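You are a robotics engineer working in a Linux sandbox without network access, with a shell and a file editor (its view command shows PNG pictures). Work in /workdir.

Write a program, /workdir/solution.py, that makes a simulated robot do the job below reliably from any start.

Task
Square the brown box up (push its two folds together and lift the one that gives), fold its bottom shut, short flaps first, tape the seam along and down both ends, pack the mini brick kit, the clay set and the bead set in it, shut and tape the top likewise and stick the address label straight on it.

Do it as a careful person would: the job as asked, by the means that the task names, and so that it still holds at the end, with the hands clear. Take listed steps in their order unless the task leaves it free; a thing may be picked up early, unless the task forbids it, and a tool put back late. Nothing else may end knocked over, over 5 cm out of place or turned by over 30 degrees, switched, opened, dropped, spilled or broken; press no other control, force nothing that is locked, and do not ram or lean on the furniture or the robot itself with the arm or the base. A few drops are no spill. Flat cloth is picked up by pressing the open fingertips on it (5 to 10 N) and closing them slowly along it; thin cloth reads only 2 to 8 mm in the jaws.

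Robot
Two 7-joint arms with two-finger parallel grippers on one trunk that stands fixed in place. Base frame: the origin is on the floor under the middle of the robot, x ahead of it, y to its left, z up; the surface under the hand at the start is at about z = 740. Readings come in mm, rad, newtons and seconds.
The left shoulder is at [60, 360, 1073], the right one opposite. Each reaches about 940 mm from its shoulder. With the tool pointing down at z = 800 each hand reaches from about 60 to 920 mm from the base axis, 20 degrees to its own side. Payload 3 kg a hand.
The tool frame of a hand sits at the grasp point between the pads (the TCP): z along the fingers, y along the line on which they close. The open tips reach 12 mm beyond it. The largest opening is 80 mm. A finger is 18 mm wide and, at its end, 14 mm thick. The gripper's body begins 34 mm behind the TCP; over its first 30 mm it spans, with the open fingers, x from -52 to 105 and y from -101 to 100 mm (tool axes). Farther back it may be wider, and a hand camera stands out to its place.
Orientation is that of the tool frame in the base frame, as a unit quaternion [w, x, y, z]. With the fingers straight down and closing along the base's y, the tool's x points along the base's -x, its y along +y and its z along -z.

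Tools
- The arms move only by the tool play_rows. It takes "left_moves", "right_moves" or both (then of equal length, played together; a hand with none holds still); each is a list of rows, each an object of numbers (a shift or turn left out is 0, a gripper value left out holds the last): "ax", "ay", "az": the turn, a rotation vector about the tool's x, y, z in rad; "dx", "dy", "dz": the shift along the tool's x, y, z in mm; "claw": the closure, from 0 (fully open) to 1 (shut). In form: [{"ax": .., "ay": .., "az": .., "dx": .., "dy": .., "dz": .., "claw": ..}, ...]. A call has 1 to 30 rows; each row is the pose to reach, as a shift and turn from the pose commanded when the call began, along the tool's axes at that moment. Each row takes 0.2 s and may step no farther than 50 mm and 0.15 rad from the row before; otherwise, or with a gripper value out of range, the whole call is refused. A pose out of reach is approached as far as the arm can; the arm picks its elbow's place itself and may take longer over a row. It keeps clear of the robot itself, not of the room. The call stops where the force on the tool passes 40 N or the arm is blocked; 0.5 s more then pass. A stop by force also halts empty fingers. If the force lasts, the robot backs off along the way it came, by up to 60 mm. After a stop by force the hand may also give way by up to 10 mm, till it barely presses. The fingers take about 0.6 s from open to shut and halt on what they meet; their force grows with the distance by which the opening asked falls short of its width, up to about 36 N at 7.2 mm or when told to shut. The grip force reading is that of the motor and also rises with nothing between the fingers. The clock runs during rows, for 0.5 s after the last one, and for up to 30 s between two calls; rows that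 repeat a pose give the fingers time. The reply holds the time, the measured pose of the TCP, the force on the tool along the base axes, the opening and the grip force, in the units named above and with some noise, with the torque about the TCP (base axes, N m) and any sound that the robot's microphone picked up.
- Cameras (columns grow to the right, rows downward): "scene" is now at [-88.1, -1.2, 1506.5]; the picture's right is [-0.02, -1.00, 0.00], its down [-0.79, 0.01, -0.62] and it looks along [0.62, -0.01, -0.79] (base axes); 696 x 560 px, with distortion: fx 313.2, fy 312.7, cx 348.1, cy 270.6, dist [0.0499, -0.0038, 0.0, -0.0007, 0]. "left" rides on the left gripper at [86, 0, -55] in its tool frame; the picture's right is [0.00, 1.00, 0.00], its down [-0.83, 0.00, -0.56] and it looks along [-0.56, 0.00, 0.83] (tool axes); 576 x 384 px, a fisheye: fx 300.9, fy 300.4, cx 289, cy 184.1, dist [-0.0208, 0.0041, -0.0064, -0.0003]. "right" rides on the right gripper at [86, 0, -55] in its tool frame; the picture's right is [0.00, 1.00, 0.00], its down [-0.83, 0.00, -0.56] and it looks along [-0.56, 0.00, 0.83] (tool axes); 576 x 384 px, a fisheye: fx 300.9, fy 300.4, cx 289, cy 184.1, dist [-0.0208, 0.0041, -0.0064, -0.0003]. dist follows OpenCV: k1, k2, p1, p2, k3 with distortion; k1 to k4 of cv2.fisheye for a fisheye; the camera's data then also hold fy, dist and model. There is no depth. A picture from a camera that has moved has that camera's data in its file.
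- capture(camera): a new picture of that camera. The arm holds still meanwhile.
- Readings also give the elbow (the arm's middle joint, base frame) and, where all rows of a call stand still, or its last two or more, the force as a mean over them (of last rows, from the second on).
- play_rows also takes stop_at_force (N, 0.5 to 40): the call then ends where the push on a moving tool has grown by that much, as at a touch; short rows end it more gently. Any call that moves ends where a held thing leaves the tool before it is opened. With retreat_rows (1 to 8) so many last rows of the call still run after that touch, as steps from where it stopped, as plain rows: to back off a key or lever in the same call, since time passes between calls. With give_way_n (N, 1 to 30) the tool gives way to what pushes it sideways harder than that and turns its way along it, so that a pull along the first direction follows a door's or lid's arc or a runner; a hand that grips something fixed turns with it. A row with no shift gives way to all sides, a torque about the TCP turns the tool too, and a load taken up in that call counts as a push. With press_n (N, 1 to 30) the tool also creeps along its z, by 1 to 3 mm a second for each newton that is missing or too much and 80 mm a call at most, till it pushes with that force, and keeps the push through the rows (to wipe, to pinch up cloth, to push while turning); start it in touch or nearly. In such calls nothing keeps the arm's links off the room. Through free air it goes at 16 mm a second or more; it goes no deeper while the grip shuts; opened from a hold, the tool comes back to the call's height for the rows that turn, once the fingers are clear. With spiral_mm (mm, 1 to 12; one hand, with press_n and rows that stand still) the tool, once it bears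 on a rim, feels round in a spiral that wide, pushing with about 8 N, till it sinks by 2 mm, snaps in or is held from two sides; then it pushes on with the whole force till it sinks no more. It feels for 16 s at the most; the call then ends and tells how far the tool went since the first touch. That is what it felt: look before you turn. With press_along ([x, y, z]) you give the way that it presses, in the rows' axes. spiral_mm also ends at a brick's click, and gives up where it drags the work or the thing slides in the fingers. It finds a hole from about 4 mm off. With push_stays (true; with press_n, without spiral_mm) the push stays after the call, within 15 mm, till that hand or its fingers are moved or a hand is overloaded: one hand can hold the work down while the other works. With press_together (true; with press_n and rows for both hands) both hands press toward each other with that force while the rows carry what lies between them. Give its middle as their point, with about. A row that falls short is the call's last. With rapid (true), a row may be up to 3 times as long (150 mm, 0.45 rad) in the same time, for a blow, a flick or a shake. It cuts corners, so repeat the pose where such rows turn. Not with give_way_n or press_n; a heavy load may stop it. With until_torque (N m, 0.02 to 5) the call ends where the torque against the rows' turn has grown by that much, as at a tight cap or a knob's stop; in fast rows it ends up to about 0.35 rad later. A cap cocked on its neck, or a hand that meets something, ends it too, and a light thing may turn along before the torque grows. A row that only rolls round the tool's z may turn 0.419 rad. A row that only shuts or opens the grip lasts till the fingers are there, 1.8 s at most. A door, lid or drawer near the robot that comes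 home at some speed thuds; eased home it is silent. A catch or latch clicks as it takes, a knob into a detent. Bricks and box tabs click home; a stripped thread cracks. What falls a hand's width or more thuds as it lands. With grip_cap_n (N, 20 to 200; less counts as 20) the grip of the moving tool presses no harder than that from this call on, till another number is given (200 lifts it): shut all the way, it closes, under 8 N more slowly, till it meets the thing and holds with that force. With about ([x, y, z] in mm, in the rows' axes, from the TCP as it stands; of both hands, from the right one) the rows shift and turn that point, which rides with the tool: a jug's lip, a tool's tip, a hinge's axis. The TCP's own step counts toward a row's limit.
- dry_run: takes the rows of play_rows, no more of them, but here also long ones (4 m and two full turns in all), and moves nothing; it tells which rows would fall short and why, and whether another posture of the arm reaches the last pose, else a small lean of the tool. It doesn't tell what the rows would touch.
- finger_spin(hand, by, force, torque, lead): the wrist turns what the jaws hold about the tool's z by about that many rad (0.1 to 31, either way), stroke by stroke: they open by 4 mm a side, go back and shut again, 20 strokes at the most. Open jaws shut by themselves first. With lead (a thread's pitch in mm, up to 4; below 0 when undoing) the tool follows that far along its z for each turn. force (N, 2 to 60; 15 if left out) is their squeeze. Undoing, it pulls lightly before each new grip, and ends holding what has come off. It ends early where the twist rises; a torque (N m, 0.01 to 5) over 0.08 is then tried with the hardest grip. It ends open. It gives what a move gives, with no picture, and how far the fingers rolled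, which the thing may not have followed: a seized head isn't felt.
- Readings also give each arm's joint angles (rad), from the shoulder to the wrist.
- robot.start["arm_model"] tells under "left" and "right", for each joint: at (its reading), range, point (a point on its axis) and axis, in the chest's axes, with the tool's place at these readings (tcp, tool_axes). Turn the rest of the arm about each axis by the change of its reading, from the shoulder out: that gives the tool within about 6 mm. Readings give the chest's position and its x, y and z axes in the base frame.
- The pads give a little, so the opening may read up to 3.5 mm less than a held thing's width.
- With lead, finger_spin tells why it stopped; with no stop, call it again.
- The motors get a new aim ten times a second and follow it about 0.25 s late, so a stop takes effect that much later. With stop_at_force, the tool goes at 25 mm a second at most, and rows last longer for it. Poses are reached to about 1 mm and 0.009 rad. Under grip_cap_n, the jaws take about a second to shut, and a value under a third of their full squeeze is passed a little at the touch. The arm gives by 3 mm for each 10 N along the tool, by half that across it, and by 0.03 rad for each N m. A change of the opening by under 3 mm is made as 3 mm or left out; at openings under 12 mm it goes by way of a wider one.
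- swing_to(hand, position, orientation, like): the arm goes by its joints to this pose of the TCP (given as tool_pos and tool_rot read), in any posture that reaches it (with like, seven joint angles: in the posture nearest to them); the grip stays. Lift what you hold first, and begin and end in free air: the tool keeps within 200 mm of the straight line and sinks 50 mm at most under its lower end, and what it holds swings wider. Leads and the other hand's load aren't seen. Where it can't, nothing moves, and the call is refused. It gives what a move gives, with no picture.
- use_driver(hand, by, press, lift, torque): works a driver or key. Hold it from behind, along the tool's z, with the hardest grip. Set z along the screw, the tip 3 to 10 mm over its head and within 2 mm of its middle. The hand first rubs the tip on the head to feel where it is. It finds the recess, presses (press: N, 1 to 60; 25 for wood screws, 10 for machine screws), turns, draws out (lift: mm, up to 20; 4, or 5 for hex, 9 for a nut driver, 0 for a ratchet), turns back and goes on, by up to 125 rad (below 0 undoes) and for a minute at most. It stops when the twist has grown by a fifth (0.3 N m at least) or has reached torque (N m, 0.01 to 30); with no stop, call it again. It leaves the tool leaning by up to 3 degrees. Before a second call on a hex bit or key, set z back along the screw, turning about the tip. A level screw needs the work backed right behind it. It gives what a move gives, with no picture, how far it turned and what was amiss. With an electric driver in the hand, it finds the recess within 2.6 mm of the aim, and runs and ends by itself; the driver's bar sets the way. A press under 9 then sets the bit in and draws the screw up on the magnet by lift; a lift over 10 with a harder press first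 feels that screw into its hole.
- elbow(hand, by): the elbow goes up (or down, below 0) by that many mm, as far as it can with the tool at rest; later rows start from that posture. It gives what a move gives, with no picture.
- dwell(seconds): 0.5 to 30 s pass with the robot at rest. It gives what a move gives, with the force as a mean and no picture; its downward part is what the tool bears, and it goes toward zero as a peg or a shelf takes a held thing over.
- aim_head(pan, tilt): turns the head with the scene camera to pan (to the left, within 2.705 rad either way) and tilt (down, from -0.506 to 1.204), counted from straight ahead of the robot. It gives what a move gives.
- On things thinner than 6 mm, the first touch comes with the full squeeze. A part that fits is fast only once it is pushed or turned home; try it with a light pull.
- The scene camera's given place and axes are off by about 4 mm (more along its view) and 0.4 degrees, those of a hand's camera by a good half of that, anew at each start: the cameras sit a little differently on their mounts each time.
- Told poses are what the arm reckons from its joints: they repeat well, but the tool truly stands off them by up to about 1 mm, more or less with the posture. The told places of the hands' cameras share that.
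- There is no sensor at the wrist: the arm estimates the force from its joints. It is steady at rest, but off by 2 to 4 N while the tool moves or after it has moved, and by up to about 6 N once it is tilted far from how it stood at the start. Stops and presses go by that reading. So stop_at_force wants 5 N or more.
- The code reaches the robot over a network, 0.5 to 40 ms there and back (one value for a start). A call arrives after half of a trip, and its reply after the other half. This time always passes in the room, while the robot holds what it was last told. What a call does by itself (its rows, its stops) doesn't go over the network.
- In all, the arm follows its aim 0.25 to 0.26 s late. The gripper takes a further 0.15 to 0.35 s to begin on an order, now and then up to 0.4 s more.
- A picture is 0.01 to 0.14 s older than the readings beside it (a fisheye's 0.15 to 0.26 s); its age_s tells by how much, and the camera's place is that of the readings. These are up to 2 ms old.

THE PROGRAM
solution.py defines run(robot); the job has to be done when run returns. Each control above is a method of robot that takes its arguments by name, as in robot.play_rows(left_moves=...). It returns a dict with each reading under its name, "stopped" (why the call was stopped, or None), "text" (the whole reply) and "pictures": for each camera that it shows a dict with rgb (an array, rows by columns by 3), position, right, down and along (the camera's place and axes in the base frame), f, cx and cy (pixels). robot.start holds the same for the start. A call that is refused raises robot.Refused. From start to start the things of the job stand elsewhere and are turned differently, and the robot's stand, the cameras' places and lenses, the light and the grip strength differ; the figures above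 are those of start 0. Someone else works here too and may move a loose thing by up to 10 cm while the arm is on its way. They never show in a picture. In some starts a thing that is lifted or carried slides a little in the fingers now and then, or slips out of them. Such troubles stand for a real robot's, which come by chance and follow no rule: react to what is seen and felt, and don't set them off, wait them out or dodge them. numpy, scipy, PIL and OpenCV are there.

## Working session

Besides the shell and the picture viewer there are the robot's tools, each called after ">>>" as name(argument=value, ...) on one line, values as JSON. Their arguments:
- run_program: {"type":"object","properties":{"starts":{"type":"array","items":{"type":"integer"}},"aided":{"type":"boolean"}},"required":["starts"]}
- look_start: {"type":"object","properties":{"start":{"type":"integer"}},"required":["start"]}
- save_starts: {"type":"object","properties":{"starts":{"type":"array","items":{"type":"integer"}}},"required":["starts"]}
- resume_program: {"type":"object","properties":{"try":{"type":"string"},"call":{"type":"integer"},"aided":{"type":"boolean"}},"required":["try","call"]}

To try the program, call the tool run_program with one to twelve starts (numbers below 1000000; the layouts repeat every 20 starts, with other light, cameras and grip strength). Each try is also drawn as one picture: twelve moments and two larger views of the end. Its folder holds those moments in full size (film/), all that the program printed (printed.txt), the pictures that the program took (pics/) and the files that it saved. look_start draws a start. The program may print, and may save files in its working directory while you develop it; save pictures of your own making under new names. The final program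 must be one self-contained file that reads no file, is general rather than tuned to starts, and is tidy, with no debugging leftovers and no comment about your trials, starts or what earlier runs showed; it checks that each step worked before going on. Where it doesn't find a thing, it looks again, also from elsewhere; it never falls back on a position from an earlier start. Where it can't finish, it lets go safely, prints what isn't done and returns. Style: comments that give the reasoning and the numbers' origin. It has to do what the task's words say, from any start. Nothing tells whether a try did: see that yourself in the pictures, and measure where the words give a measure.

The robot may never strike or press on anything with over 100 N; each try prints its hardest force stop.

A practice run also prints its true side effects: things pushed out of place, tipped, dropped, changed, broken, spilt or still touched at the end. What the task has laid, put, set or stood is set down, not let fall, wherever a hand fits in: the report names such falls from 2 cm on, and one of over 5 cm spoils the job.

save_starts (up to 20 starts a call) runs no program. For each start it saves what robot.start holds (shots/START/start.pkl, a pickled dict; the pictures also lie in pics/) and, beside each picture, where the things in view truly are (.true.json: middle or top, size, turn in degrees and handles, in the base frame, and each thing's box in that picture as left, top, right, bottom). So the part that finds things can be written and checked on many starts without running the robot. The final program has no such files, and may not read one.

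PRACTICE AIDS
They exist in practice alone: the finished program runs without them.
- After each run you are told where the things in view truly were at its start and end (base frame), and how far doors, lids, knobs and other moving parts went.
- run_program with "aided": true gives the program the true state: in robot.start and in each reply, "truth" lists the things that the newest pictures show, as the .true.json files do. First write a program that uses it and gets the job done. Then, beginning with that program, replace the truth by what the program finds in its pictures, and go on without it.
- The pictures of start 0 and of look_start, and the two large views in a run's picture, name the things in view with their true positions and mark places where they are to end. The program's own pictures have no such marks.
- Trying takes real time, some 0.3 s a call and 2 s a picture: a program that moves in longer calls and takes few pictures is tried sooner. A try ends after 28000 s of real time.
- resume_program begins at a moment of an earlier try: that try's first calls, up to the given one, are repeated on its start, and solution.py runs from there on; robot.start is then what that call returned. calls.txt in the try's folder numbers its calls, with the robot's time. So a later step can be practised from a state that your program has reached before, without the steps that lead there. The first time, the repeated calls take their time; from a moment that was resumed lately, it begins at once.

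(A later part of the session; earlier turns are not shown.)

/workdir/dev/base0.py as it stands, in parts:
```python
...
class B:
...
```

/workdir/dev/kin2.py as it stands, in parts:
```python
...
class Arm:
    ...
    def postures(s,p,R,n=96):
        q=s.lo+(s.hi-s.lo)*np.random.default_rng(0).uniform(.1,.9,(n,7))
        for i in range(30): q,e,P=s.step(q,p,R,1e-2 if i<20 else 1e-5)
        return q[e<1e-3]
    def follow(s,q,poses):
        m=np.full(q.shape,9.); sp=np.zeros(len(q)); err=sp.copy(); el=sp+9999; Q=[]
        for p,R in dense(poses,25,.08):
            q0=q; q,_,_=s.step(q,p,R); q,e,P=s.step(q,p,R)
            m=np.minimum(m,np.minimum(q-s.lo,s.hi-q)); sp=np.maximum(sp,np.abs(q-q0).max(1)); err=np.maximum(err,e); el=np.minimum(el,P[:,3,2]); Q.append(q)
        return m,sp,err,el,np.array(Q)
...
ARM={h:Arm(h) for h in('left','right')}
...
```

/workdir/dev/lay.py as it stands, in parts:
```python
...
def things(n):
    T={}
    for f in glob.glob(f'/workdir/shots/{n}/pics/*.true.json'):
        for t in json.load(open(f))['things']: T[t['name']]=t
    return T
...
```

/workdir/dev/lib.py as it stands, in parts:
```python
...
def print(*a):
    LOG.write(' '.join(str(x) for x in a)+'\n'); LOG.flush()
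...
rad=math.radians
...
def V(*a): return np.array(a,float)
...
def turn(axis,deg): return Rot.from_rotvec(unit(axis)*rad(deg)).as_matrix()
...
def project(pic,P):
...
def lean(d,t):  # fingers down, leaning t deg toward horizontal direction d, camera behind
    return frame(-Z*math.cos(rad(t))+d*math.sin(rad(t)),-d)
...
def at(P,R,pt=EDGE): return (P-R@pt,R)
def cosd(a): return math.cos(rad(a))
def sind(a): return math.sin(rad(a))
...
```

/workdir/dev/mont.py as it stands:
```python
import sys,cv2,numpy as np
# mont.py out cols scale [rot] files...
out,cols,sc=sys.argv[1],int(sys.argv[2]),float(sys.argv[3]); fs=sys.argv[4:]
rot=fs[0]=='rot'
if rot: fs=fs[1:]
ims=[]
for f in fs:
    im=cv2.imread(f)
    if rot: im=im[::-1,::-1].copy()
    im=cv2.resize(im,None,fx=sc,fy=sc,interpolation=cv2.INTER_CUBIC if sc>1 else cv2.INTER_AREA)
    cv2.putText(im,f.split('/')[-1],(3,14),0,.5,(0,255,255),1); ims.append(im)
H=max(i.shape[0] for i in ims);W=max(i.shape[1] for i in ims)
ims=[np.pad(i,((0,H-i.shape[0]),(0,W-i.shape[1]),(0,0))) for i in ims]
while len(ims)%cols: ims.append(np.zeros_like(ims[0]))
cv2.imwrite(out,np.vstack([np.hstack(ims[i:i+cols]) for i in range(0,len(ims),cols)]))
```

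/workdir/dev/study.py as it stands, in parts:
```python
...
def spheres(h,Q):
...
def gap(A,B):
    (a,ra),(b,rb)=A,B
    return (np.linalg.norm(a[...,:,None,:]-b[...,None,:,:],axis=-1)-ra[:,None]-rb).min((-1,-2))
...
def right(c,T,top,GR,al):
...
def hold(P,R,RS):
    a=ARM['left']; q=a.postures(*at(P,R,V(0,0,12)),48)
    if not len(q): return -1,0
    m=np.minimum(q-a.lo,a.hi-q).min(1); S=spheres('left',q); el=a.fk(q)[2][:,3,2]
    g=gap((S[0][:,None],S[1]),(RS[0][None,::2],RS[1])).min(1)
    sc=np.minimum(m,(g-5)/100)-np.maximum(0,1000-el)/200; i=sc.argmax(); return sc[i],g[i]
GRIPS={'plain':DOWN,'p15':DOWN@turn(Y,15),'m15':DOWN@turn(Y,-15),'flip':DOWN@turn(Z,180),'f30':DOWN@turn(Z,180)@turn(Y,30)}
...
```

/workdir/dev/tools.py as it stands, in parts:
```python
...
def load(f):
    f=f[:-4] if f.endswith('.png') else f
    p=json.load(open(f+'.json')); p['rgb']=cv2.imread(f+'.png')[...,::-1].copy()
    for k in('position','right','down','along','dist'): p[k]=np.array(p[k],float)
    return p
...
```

```bash
cd /workdir/dev && cat > study3.py <<'EOF'
from study import *
def cands(h,poses,k=14):
    a=ARM[h]; q=a.postures(*poses[0][:2],64)
    if not len(q): return []
    m,sp,err,el,Q=a.follow(q,poses); sc=np.minimum(m.min(1),(.45-sp)*1.5)-np.maximum(0,1050-el)/200-50*np.maximum(err-.01,0)
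    return [(sc[i],spheres(h,Q[np.linspace(0,len(Q)-1,7).astype(int),i])) for i in np.argsort(-sc)[:k]]
def pair(Ls,Rs):
    A=[x for L in Ls for x in cands('left',L)]; B=[x for R in Rs for x in cands('right',R)]
    if not A or not B: return f'none({len(A)},{len(B)})'
    b=max((min(a[0],b[0],(gap(a[1],b[1]).min()+10)/100),a[0],b[0],gap(a[1],b[1]).min()) for a in A for b in B)
    return f'{b[1]:.2f}/{b[2]:.2f}/{b[3]:.0f}'
for psi in eval(sys.argv[1]):
  u=V(cosd(psi),sind(psi),0); v=np.cross(u,Z); T=-u
  for c in((430,-200),(460,-250),(490,-180),(510,-260)):
    o=f'{psi} {c}'
    for top in(929,):
        C=V(*c,top)
        sh=lambda s,f:[(C+s*u*(123.5-a+54)+Z*(b+6),lean(f*v,0)) for a,b in((-20,120),(-8,55),(37,0),(30,-30))]
        lo=lambda s,f:[at(C-s*v*(88.5-a)+Z*b,lean(s*v,20)@turn(Z,f)) for a,b in((-60,60),(-50,-84),(-6,60),(46,0))]
        o+=' S '+pair([sh(1,f) for f in(1,-1)],[sh(-1,f) for f in(1,-1)])+' L '+pair([lo(1,0)],[lo(-1,0)])
    for a0,a1 in((-45,45),(45,-45),(-20,70)):
        hd=lambda s:[at(V(*c,z)+s*u*123.5,turn(u,a)@lean(-s*u,48)) for z,a in((850,a0),(1000,a0),(1000,(a0+a1)/2),(1000,a1),(850,a1))]
        o+=' Q '+pair([hd(1)],[hd(-1)])
    for gn in('plain','p15'):
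        r=right(c,T,929,GRIPS[gn],(95,42,30)); b=None
        for sc,jm,own,Q,S,n in r or []:
            SA=(S[0][:n,:12],S[1][:12]); SB=(S[0][n:,:12],S[1][:12])
            A3=max(hold(C+T*a,lean(v,35),SA)+(a,) for a in(50,)); B=max(hold(C+T*a-v*55,lean(v,45),SB)+(a,) for a in(-30,))
            tot=min(sc,A3[0],B[0])
            if b is None or tot>b[0]: b=(tot,f' |{gn} j{jm:.2f} own{own:.0f} A {A3[0]:.2f}/{A3[1]:.0f} B {B[0]:.2f}/{B[1]:.0f}')
        o+=b[1] if b else ' none'
    print(o,flush=True)
EOF
export OMP_NUM_THREADS=1; python3 study3.py "(54,62)" > /tmp/s1.txt & python3 study3.py "(70,78)" > /tmp/s2.txt; wait; cat /tmp/s1.txt /tmp/s2.txt
```

```text
54 (430, -200) S 0.62/0.10/13 L 0.53/0.60/18 Q 0.52/-46.04/60 Q 0.51/-12.06/55 Q 0.34/-26.80/245 |plain j0.53 own76 A 0.82/115 B 0.62/139 |p15 j0.53 own75 A 0.82/98 B 0.62/125
54 (460, -250) S 0.62/0.18/69 L 0.58/0.59/19 Q 0.38/-10.03/81 Q 0.36/-10.31/245 Q -1.55/-4.56/223 |plain j0.53 own61 A 0.82/87 B 0.62/139 |p15 j0.53 own60 A 0.80/85 B 0.62/125
54 (490, -180) S 0.62/0.28/69 L 0.52/0.60/29 Q 0.44/-29.28/149 Q 0.43/-7.85/115 Q -1.73/-0.14/172 |plain j0.44 own55 A 0.32/37 B 0.72/139 |p15 j0.46 own57 A 0.48/53 B 0.72/119
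54 (510, -260) S 0.61/0.33/69 L 0.59/0.59/8 Q -1.55/-0.15/118 Q none(0,14) Q -3.93/0.06/178 |plain j0.45 own59 A 0.22/27 B 0.67/139 |p15 j0.46 own52 A 0.23/28 B 0.67/125
62 (430, -200) S 0.62/0.14/19 L 0.50/0.59/12 Q 0.42/-12.55/245 Q 0.43/-12.64/245 Q 0.53/-9.50/245 |plain j0.53 own61 A 0.81/96 B 0.58/139 |p15 j0.54 own56 A 0.79/84 B 0.58/125
62 (460, -250) S 0.62/0.23/69 L 0.57/0.59/11 Q 0.47/-3.99/245 Q 0.48/-4.18/245 Q 0.17/0.00/222 |plain j0.53 own48 A 0.52/57 B 0.67/139 |p15 j0.54 own38 A 0.43/48 B 0.67/125
62 (490, -180) S 0.62/0.33/69 L 0.52/0.59/44 Q 0.51/-0.19/42 Q 0.51/-0.36/39 Q 0.33/0.05/245 |plain j0.43 own61 A 0.24/29 B 0.58/139 |p15 j0.46 own52 A 0.23/28 B 0.58/125
62 (510, -260) S 0.62/0.38/69 L 0.59/0.58/18 Q 0.34/-0.31/245 Q 0.34/-0.07/245 Q -1.60/0.16/132 |plain j0.45 own38 A -0.17/-12 B 0.71/139 |p15 j0.30 own31 A -0.11/-6 B 0.71/125
70 (430, -200) S 0.61/0.20/69 L 0.58/0.59/12 Q 0.23/-7.37/245 Q 0.37/-7.73/245 Q 0.53/-0.89/68 |plain j0.53 own47 A 0.55/60 B 0.74/139 |p15 j0.52 own40 A 0.38/43 B 0.74/125
70 (460, -250) S 0.62/0.29/69 L 0.59/0.58/17 Q 0.30/-0.25/245 Q 0.45/-0.24/245 Q 0.53/0.12/159 |plain j0.55 own28 A 0.22/27 B 0.71/139 |p15 j0.25 own14 A 0.18/23 B 0.71/125
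70 (490, -180) S 0.62/0.38/31 L 0.52/0.58/19 Q 0.42/-0.10/245 Q 0.45/-0.06/125 Q 0.53/0.14/245 |plain j0.42 own45 A -0.15/-10 B 0.63/139 |p15 j0.35 own36 A -0.08/-3 B 0.63/125
70 (510, -260) S 0.62/0.44/69 L 0.59/0.58/10 Q 0.39/0.14/244 Q 0.50/0.09/245 Q 0.10/0.26/183 |plain j0.47 own13 A -0.52/-47 B 0.74/139 |p15 j0.16 own0 A -0.46/-41 B 0.74/125
78 (430, -200) S 0.61/0.25/69 L 0.54/0.59/18 Q 0.17/-1.99/205 Q 0.32/-1.88/234 Q 0.57/0.08/44 |plain j0.54 own35 A 0.31/36 B 0.73/139 |p15 j0.27 own14 A 0.28/33 B 0.73/125
78 (460, -250) S 0.61/0.35/27 L 0.60/0.58/18 Q 0.32/0.08/122 Q 0.33/0.06/237 Q 0.54/0.23/208 |plain j0.51 own10 A 0.02/7 B 0.79/132 |p15 j0.33 own-5 A -0.19/-14 B 0.79/124
78 (490, -180) S 0.60/0.44/67 L 0.59/0.58/13 Q 0.24/0.05/245 Q 0.38/0.07/245 Q 0.52/0.25/162 |plain j0.43 own21 A -0.56/-51 B 0.65/139 |p15 j0.19 own9 A -0.44/-39 B 0.65/125
78 (510, -260) S 0.62/0.50/69 L 0.60/0.57/13 Q 0.34/0.23/242 Q 0.41/0.19/245 Q 0.52/0.38/245 |plain j0.41 own-8 A -0.65/-60 B 0.78/90 |p15 j0.11 own-36 A -0.78/-73 B 0.78/125
```

```bash
cd /workdir && cut -c1-200 runs/019_start7/log.txt; cut -c1-200 runs/016_start7/log.txt | head -30; for r in 008 009 010; do echo "== $r"; diff <(cat dev/lib.py) runs/${r}_start7/solution.py | grep '^>' | cut -c3- | tail -32;  done
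```

```text
   # 3 ['stopped in row 13 (left hand): the arm was blocked (arm near the other arm); the commanded pose is now the mea']
in L [-0.8 -1.9  1.7] R [-1.5 -0.2  0. ] [384.0, -190.0, 876.0] b=0 f=0 l=0 r=-0 89.6
out 20 L [-8.   0.   6.7] R [ 4.9 -1.9  6.8] [383.0, -191.0, 876.0] b=-15 f=-14 l=0 r=-0 87.3
out 45 L [-7.7  1.8  7. ] R [ 7.6 -2.2  4.5] [384.0, -191.0, 876.0] b=-40 f=-40 l=0 r=-0 87.3
out 70 L [-2.4 -0.8  9.1] R [ 2.  -3.6  7.9] [384.0, -191.0, 876.0] b=-64 f=-65 l=0 r=-0 87.3
out 90 L [ 1.4 -1.6  7.6] R [-2.   0.   6.9] [384.0, -191.0, 876.0] b=-86 f=-86 l=0 r=-0 87.3
out 110 L [ 3.1 -3.7  9.9] R [-5.   1.  10.1] [384.0, -191.0, 876.0] b=-110 f=-115 l=0 r=-0 87.3
out 130 L [ 4.  -2.6  9. ] R [-5.   0.2  7.5] [384.0, -191.0, 876.0] b=-141 f=-145 l=0 r=-0 87.4
out 145 L [ 6.1 -0.9  3. ] R [-5.   0.   5.2] [384.0, -191.0, 876.0] b=-162 f=-165 l=0 r=-0 87.4
released L [-0.2 -1.3  0.6] R [-1.   0.  -1.3] [377.0, -184.0, 876.0] b=-86 f=-89 l=-0 r=0 81.1
   SHORT left [-66.2   0.6  75.4] 0.17378631826113636 [0.522, 1.318, 1.333, 0.41, -1.183, 1.763, -2.203]
   SHORT right [48.  -0.  76.6] 0.12976816790755785 [0.546, -0.805, 0.099, 2.985, -0.009, 0.85, 0.621]
   # 14 ['left hand out of reach, approached as far as the arm can: row 3 (row 3: the arm is stretched; short by 18.0 mm']
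outside L [-0.3 -2.6  1.5] R [-0.4 -1.2  0.3] [377.0, -184.0, 876.0] b=-86 f=-89 l=-0 r=0 81.1
   SHORT left [-29.8   1.5  56.5] 0.16777514690307127 [0.51, 1.311, 1.307, 0.433, -1.148, 1.754, -2.196]
   SHORT right [10.1  0.4 52.9] 0.11564849003111574 [0.471, -0.81, 0.204, 3.005, 0.082, 0.819, 0.565]
   # 15 ['left hand out of reach, approached as far as the arm can: row 1 (row 1: the arm is stretched; short by 5.0 mm ']
back -85 L [-2.5 -0.9  1.2] R [-0.9 -0.5  0.5] [377.0, -184.0, 876.0] b=-86 f=-89 l=-0 r=0 81.1
   SHORT left [-20.6   1.7  33.7] 0.16778610863200347 [0.508, 1.311, 1.306, 0.433, -1.147, 1.756, -2.196]
   SHORT right [ 0.6 -0.4 23.9] 0.09164135630485702 [0.471, -0.813, 0.216, 3.03, 0.079, 0.778, 0.576]
   # 16 ['left hand out of reach, approached as far as the arm can: row 1 (row 1: the arm is stretched; short by 7.0 mm ']
back -65 L [-2.9 -1.   0.2] R [-0.3 -0.6  0.7] [377.0, -184.0, 876.0] b=-86 f=-89 l=-0 r=0 81.1
   SHORT left [-6.   2.5 15. ] 0.15780141011180523 [0.545, 1.293, 1.173, 0.386, -1.021, 1.749, -2.224]
   # 17 ['left hand out of reach, approached as far as the arm can: row 1 (row 1: the arm is stretched; short by 6.0 mm ']
back -45 L [ 0.  -1.7  0.5] R [-0.7 -0.2  0.2] [377.0, -184.0, 876.0] b=-86 f=-89 l=-0 r=0 81.1
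   SHORT left [12.4  2.5  5.7] 0.15170318393288826 [0.552, 1.274, 1.093, 0.387, -0.934, 1.742, -2.229]
   SHORT right [-23.1   0.1  -2.9] 0.06759091460286408 [0.295, -0.813, 0.417, 3.011, 0.271, 0.754, 0.428]
   # 18 ['left hand out of reach, approached as far as the arm can: row 1 (row 1: the arm is stretched; short by 3.0 mm ']
back -25 L [-0.6 -1.1 -0.2] R [-1.9 -0.3 -0.3] [377.0, -184.0, 876.0] b=-86 f=-89 l=-0 r=0 81.1
back 0 L [-1.2 -0.8  0.2] R [-1.4 -1.2 -1. ] [377.0, -184.0, 876.0] b=-86 f=-89 l=-0 r=0 81.1
back 25 L [-0.5 -2.7  1.2] R [-1.4 -0.4  0.6] [377.0, -184.0, 876.0] b=-86 f=-89 l=-0 r=0 81.1
   SHORT left [-31.8  -0.4  -3.2] 0.008321551176174669 [0.536, 1.269, 1.073, 0.424, -0.784, 1.81, -2.197]
   SHORT right [27.3  0.3 -2.3] 0.007422827678454746 [0.216, -0.702, 0.424, 2.967, 0.225, 0.611, 0.405]
   # 21 ['left hand out of reach, approached as far as the arm can: row 4 (row 4: the arm is stretched; short by 5.0 mm ']
   rest L [-1.5 -0.6  0.9] R [ 0.  -0.8 -0.9] [377.0, -184.0, 876.0] b=-86 f=-89 l=-0 r=0 81.1
   # 25 ['stopped in row 16 (left hand): the force on the tool passed its limit at 40 N (the readings are from after the']
short L [-2.3  2.1  3.7] R [-1.1 -0.4  5.3] [382.0, -185.0, 876.0] b=-86 f=-89 l=77 r=78 82.5
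rest L [ 0.2 -1.2  0.9] R [-0.1 -0.8 -0.8] [376.0, -187.0, 876.0] b=-85 f=-89 l=40 r=40 82.5
   # 27 ['stopped in row 7 (left hand): the force on the tool passed its limit at 44 N (the readings are from after the ']
held L [-0.5  0.5  7.3] R [-0.9 -1.   5.3] [381.0, -189.0, 876.0] b=-85 f=-89 l=80 r=80 83.2
rest L [-0.6 -1.7  0.3] R [-0.8 -0.3 -1.1] [376.0, -189.0, 876.0] b=-85 f=-89 l=46 r=46 83.3
later L [-0.3 -1.4 -0.1] R [-1.  -1.1 -0.1] [376.0, -189.0, 876.0] b=-85 f=-89 l=46 r=46 83.3
[1] t=130.8  | l p[ 471    8 1065] F[ 0.2 -0.6  0.6] w80.1 | r p[ 471 -388 1065] F[-0.1 -0.9 -0.9] w80.1
      box [378.0, -171.0, 876.0] -90.0 90 bbf=0 btf=0 bw=91 fbf=0 lbf=98 ltf=1 lw=89 rbf=96 rtf=-0 rw=89
[ 465.5 -173.5  876. ] [0. 1. 0.] [ 0.  0. -1.] [ 1. -0.  0.]
   SHORT left [ 7.2 18.1 74.8] 0.2401678126113856 [0.469, 1.162, 1.105, 0.433, -0.721, 1.923, -1.974]
   SHORT right [ -8.7 -16.2  69.2] 0.024059874260571244 [0.538, -0.848, 0.066, 2.899, -0.18, 0.827, 0.702]
   # 3 ['left hand out of reach, approached as far as the arm can: row 12 (row 12: the arm is stretched; short by 11.0 ']
[4] t=138.1 ready | l p[ 580 -156 1070] F[-1.8 -1.2  0.4] w64.0 | r p[ 350 -189 1064] F[-0.3 -0.1  0.7] w64.0
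      box [378.0, -171.0, 876.0] -90.0 90 bbf=0 btf=0 bw=91 fbf=0 ftf=1 lbf=98 ltf=1 lw=89 rbf=96 rtf=-0 rw=89
      q [ 0.47  1.16  1.1   0.44 -0.72  1.92 -1.97] [ 0.54 -0.85  0.07  2.9  -0.18  0.83  0.7 ]
[5] t=142.2 (10, 57) | l p[ 557 -173  992] F[-1.2 -2.3  0.5] w64.0 | r p[ 374 -174  992] F[ 0.1 -0.4 -0.5] w64.0
      box [388.0, -171.0, 876.0] -91.0 90 bbf=19 btf=3 bw=92 fbf=2 ftf=1 lbf=98 ltf=-1 lw=88 rbf=96 rtf=-0 rw=88
[6] t=143.7 (28, 46) | l p[ 541 -173  982] F[ 5.8 -2.   0.8] w64.0 | r p[ 391 -173  984] F[-7.6 -2.5  6.9] w64.0
      box [392.0, -171.0, 876.0] -90.0 90 bbf=40 btf=4 bw=92 fbf=16 ftf=-0 lbf=98 ltf=-1 lw=88 rbf=96 rtf=-0 rw=88
[7] t=145.4 (42, 25) | l p[ 526 -173  963] F[0.8 2.5 5.4] w64.0 | r p[ 406 -172  966] F[-1.1  0.  11.9] w64.0
      box [391.0, -171.0, 876.0] -90.0 90 bbf=63 btf=4 bw=92 fbf=45 ftf=-0 lbf=98 ltf=-1 lw=88 rbf=96 rtf=-0 rw=88
[8] t=146.7 (46, 8) | l p[ 520 -173  947] F[-1.9  1.2  8.6] w64.0 | r p[ 412 -172  950] F[ 2.2 -0.6 14.6] w64.0
      box [391.0, -171.0, 876.0] -90.0 90 bbf=84 btf=4 bw=92 fbf=69 ftf=-0 lbf=98 ltf=-1 lw=88 rbf=96 rtf=-0 rw=88
[9] t=147.6 (46, 1) | l p[ 519 -173  943] F[-5.1  3.1 17. ] w64.0 | r p[ 413 -172  946] F[ 4.9 -3.7 18.9] w64.0
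      box [391.0, -171.0, 876.0] -90.0 90 bbf=90 btf=4 bw=92 fbf=81 ftf=-0 lbf=98 ltf=-1 lw=88 rbf=96 rtf=-0 rw=88
   SHORT left [-22.6   0.9 -40.5] 0.0033852787915171958 [0.517, 1.203, 0.986, 0.436, -0.614, 1.897, -2.204]
   SHORT right [ 17.9   0.1 -33. ] 0.006914333917423292 [0.503, -0.721, 0.122, 2.92, -0.192, 0.661, 0.74]
   # 11 ['left hand out of reach, approached as far as the arm can: row 12 (row 12: the arm is stretched; short by 9.0 m']
[11] t=150.7 released | l p[ 564 -173 1025] F[-2.2 -2.2  0.7] w64.0 | r p[ 362 -173 1032] F[ 0.7  0.4 -1. ] w64.0
      box [392.0, -172.0, 876.0] -90.0 90 bbf=45 btf=4 bw=92 fbf=39 ftf=0 lbf=98 ltf=-1 lw=88 rbf=96 rtf=1 rw=88
[13] t=155.2  | l p[ 479 -106  986] F[-1.7  0.   3.3] w80.1 | r p[ 419 -481 1049] F[ 0.  -0.2 -0.2] w48.0
      box [391.0, -172.0, 876.0] -90.0 90 bbf=46 btf=4 bw=92 fbf=47 ftf=0 lbf=98 ltf=-1 lw=88 rbf=96 rtf=1 rw=88
[14] t=157.2  | l p[ 480 -106  951] F[-0.2 -2.2 11.9] w79.4 | r p[ 419 -481 1049] F[-0.4 -0.8 -1.1] w48.0
      box [390.0, -172.0, 876.0] -90.0 90 bbf=78 btf=3 bw=92 fbf=79 ftf=1 lbf=98 ltf=-1 lw=88 rbf=96 rtf=1 rw=88
[15] t=157.9  | l p[ 481 -106  948] F[-0.5 -1.7 13.4] w79.4 | r p[ 419 -481 1049] F[-0.4 -0.7 -1.2] w48.0
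      box [391.0, -172.0, 876.0] -90.0 90 bbf=80 btf=3 bw=92 fbf=81 ftf=1 lbf=98 ltf=-1 lw=88 rbf=96 rtf=1 rw=88
== 008
def run(robot):
    g=Rig(robot); O=V(470,-155,740); U=Y; Vv=X
    B=lambda u,v,w:O+u*U+v*Vv+w*Z
    def lean(d,t):  # fingers down, leaning t deg toward horizontal direction d, camera behind
        return frame(-Z*math.cos(rad(t))+d*math.sin(rad(t)),-d)
    edge=V(-9,0,12)
    at=lambda P,R,pt=edge:(P-R@pt,R)
    RL=lean(-U,0); RR=lean(U,0)
    g.path(left=[at(B(135,0,150),RL)+(.4,)],right=[at(B(-305,0,150),RR)+(.4,)])
    g.path(left=[at(B(135,0,20),RL),at(B(135,0,2),RL),at(B(120,0,2),RL)],right=[at(B(-305,0,20),RR),at(B(-305,0,2),RR),at(B(-290,0,2),RR)],step=12); g.say('near')
    for u in np.arange(-288,-270,1.5):
        g.path(right=[at(B(u,0,2),RR)],step=2); g.say(f'u {u}')
        if g.force('right')[1]<-10: break
    def arc(th,sq=u+290):
        r=170; F=B(-120-r*math.cos(rad(th))+sq,0,3+r*math.sin(rad(th)))
        return at(F-Z*min(12,7+th*.2),RR)
    for a,b in((2.5,5),(5,10),(10,20),(20,40),(40,50)):
        g.path(right=[arc(t) for t in np.linspace(a,b,6)]); g.say(f'th {b}')
        if b==20 and g.T['brown box left wall']['now']<5: return
    g.cap('scene')
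    RL2=lean(-U,35)
    g.path(left=[at(B(122,-15,30),RL2)],step=6); g.say('left up')
    for a,b in((50,70),(70,90)):
        g.path(right=[arc(t,0) for t in np.linspace(a,b,8)]); g.say(f'th {b}')
    g.cap('scene')
    g.path(right=[arc(t,0) for t in np.linspace(90,60,8)]); g.dwell(1); g.say('back')
    g.path(right=[arc(t,0) for t in np.linspace(60,30,8)]); g.dwell(1); g.say('back')
    g.cap('scene')
== 009
def run(robot):
    g=Rig(robot); g.say('start')
    for i in range(14):
        g.by('right',V(0,1.5,-.2)); g.say(); print(g.T['brown box left wall']['centre'],g.T['brown box back wall']['centre'])
        if g.force('right')[1]<-36 or g.last['stopped']: break
    g.cap('right'); g.cap('left')
== 010
def run(robot):
    g=Rig(robot); g.say('start'); U=Y
    O=V(471,-151,740); B=lambda u,v,w:O+u*U+v*X+w*Z
    RR=lean(U,0)
    def arc(th,sq=0):
        r=170; F=B(-120-r*cosd(th)+sq,0,3+r*sind(th))
        return at(F-Z*12,RR)
    g.path(left=[at(B(121,0,2),lean(-U,0))],right=[arc(20,1)]); g.say()
    g.path(right=[arc(t,1) for t in np.linspace(20,45,8)]); g.say(f'th 45')
    g.path(left=[at(B(121,0,2),lean(-U,20)),at(B(116,-15,25),lean(-U,35))],step=6); g.say('left up')
    g.path(right=[arc(t,0) for t in np.linspace(45,70,8)]); g.say(f'th 70')
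    g.path(left=[at(B(122,-15,25),lean(-U,35))],right=[arc(75)],step=6); g.say('left up')
    g.path(right=[arc(t,-1) for t in np.linspace(75,90,8)]); g.say(f'th 90')
    g.cap('scene')
    for t in (80,70,55,40):
        g.path(right=[arc(t,-1)],step=8); g.dwell(1); g.say(f'back {t}')
    g.cap('scene')
    g.dwell(10); g.say('10 s')
```

```bash
cd /workdir/dev && cat > col.py <<'EOF'
from tools import *
from lay import things
def samp(p,c,l,w,yaw,z):
    a=rad(yaw); u=V(math.cos(a),math.sin(a),0); v=np.cross(Z,u); g=np.random.default_rng(0).uniform(-.45,.45,(400,2))
    uv=project(p,V(c[0],c[1],z)+g[:,:1]*l*u+g[:,1:]*w*v).round().astype(int); H,W=p['rgb'].shape[:2]
    uv=uv[(uv>=0).all(1)&(uv[:,0]<W)&(uv[:,1]<H)]; return p['rgb'][uv[:,1],uv[:,0]].astype(float)
for n in range(0,20):
    T=things(n); o=f'{n:2d}'
    p=load(f'/workdir/shots/{n}/pics/000_scene'); 
    s=samp(p,(520,-150),400,900,0,740); ch=np.log(s+4); ch=ch-ch.mean(1,keepdims=True); k=np.linalg.norm(ch,axis=1)<.22; tb=np.median(s[k],0); o+=f' table {tb.astype(int)}'
    for name in('brown box','mini brick kit','clay set','bead set','label feeder','address label'):
        t=T.get(name)
        if not t: continue
        s=samp(p,t['centre'],*t['size'][:2],t['yaw'],t['foot_top_z'][1] if 'feeder' not in name else 780)/tb*100
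        if 'feeder' in name: s=s[np.argsort(s.sum(1))[:120]]
        h=cv2.cvtColor((s/255).astype(np.float32)[None],cv2.COLOR_RGB2HSV)[0]; m=np.median(h,0); o+=f' | {name.split()[-2][:4]} {m[0]:.0f} {m[1]:.2f} {m[2]*2.55:.2f}'
    print(o)
EOF
python3 col.py; cd ..; python3 dev/mont.py m.png 3 0.85 shots/{3,8,14}/pics/000_left.png shots/{3,8,14}/pics/000_right.png
```

```text
 0 table [129 120 107] | brow 33 0.48 0.73 | bric 115 0.48 0.90 | clay 203 0.31 1.17 | bead 275 0.29 1.14 | labe 161 0.07 0.45 | addr 44 0.05 1.40
 1 table [133 126 112] | brow 31 0.46 0.92 | bric 116 0.47 0.90 | clay 204 0.36 1.12 | bead 274 0.35 1.14 | labe 190 0.07 0.37 | addr 31 0.03 1.65
 2 table [132 132 124] | brow 32 0.45 1.02 | bric 113 0.49 0.82 | clay 203 0.37 1.17 | bead 280 0.26 0.96 | labe 205 0.06 0.28 | addr 33 0.04 1.66
 3 table [145 143 132] | brow 34 0.45 1.01 | bric 126 0.45 0.94 | clay 202 0.40 1.12 | bead 271 0.29 1.20 | labe 70 0.06 0.24 | addr 104 0.03 1.53
 4 table [113 106  99] | brow 32 0.47 0.78 | bric 115 0.51 0.90 | clay 202 0.36 1.19 | bead 275 0.33 1.09 | labe 70 0.09 0.41 | addr 46 0.04 1.83
 5 table [121 117 105] | brow 32 0.46 1.04 | bric 115 0.51 0.96 | clay 202 0.38 1.29 | bead 274 0.31 1.20 | labe 194 0.07 0.28 | addr 35 0.05 1.75
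 6 table [129 121 107] | brow 32 0.46 1.05 | bric 114 0.46 0.93 | clay 204 0.39 1.32 | bead 270 0.36 0.99 | labe 201 0.07 0.39 | addr 42 0.02 1.90
 7 table [136 139 131] | brow 32 0.45 0.87 | bric 116 0.47 0.99 | clay 204 0.39 1.11 | bead 273 0.31 1.18 | labe 202 0.07 0.48 | addr 33 0.05 1.60
 8 table [136 131 121] | brow 32 0.45 1.04 | bric 114 0.49 0.91 | clay 203 0.39 1.17 | bead 274 0.30 1.24 | labe 197 0.07 0.37 | addr 38 0.05 1.77
 9 table [127 119 110] | brow 32 0.45 1.05 | bric 115 0.50 0.95 | clay 203 0.42 1.17 | bead 271 0.31 1.10 | labe 197 0.09 0.35 | addr 57 0.03 1.87
10 table [138 135 127] | brow 31 0.46 0.81 | bric 115 0.48 0.92 | clay 204 0.35 1.17 | bead 275 0.29 1.17 | labe 234 0.07 0.41 | addr 39 0.03 1.72
11 table [124 118 108] | brow 32 0.46 1.09 | bric 112 0.45 0.81 | clay 203 0.36 1.12 | bead 271 0.30 1.19 | labe 212 0.05 0.28 | addr 43 0.05 1.77
12 table [119 115 100] | brow 32 0.47 0.98 | bric 113 0.49 0.93 | clay 203 0.37 1.27 | bead 274 0.31 1.11 | labe 133 0.07 0.58 | addr 37 0.04 1.80
13 table [112 111 104] | brow 32 0.47 1.05 | bric 112 0.50 0.92 | clay 203 0.34 1.18 | bead 280 0.30 1.05 | labe 194 0.05 0.42 | addr 36 0.08 1.71
14 table [109 107  97] | brow 32 0.46 1.06 | bric 114 0.46 0.80 | clay 203 0.35 1.21 | bead 270 0.32 1.02 | labe 167 0.10 0.23 | addr 41 0.07 0.94
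15 table [121 126 120] | brow 33 0.45 1.11 | bric 117 0.47 0.97 | clay 203 0.36 1.30 | bead 277 0.28 1.05 | labe 198 0.06 0.32 | addr 39 0.03 1.73
16 table [130 127 116] | brow 33 0.45 1.08 | bric 114 0.46 0.87 | clay 203 0.34 1.13 | bead 271 0.28 1.09 | labe 184 0.04 0.62 | addr 159 0.02 1.78
17 table [138 131 117] | brow 32 0.46 1.03 | bric 115 0.47 0.91 | clay 202 0.34 1.16 | bead 273 0.30 1.29 | labe 211 0.07 0.29 | addr 42 0.03 1.68
18 table [145 141 127] | brow 32 0.46 1.05 | bric 114 0.47 1.01 | clay 204 0.35 1.30 | bead 275 0.30 1.14 | labe 142 0.05 0.59 | addr 190 0.03 1.77
19 table [127 121 107] | brow 32 0.47 0.87 | bric 113 0.49 0.90 | clay 204 0.36 1.19 | bead 274 0.31 1.12 | labe 84 0.06 0.25 | addr 34 0.05 1.70
```

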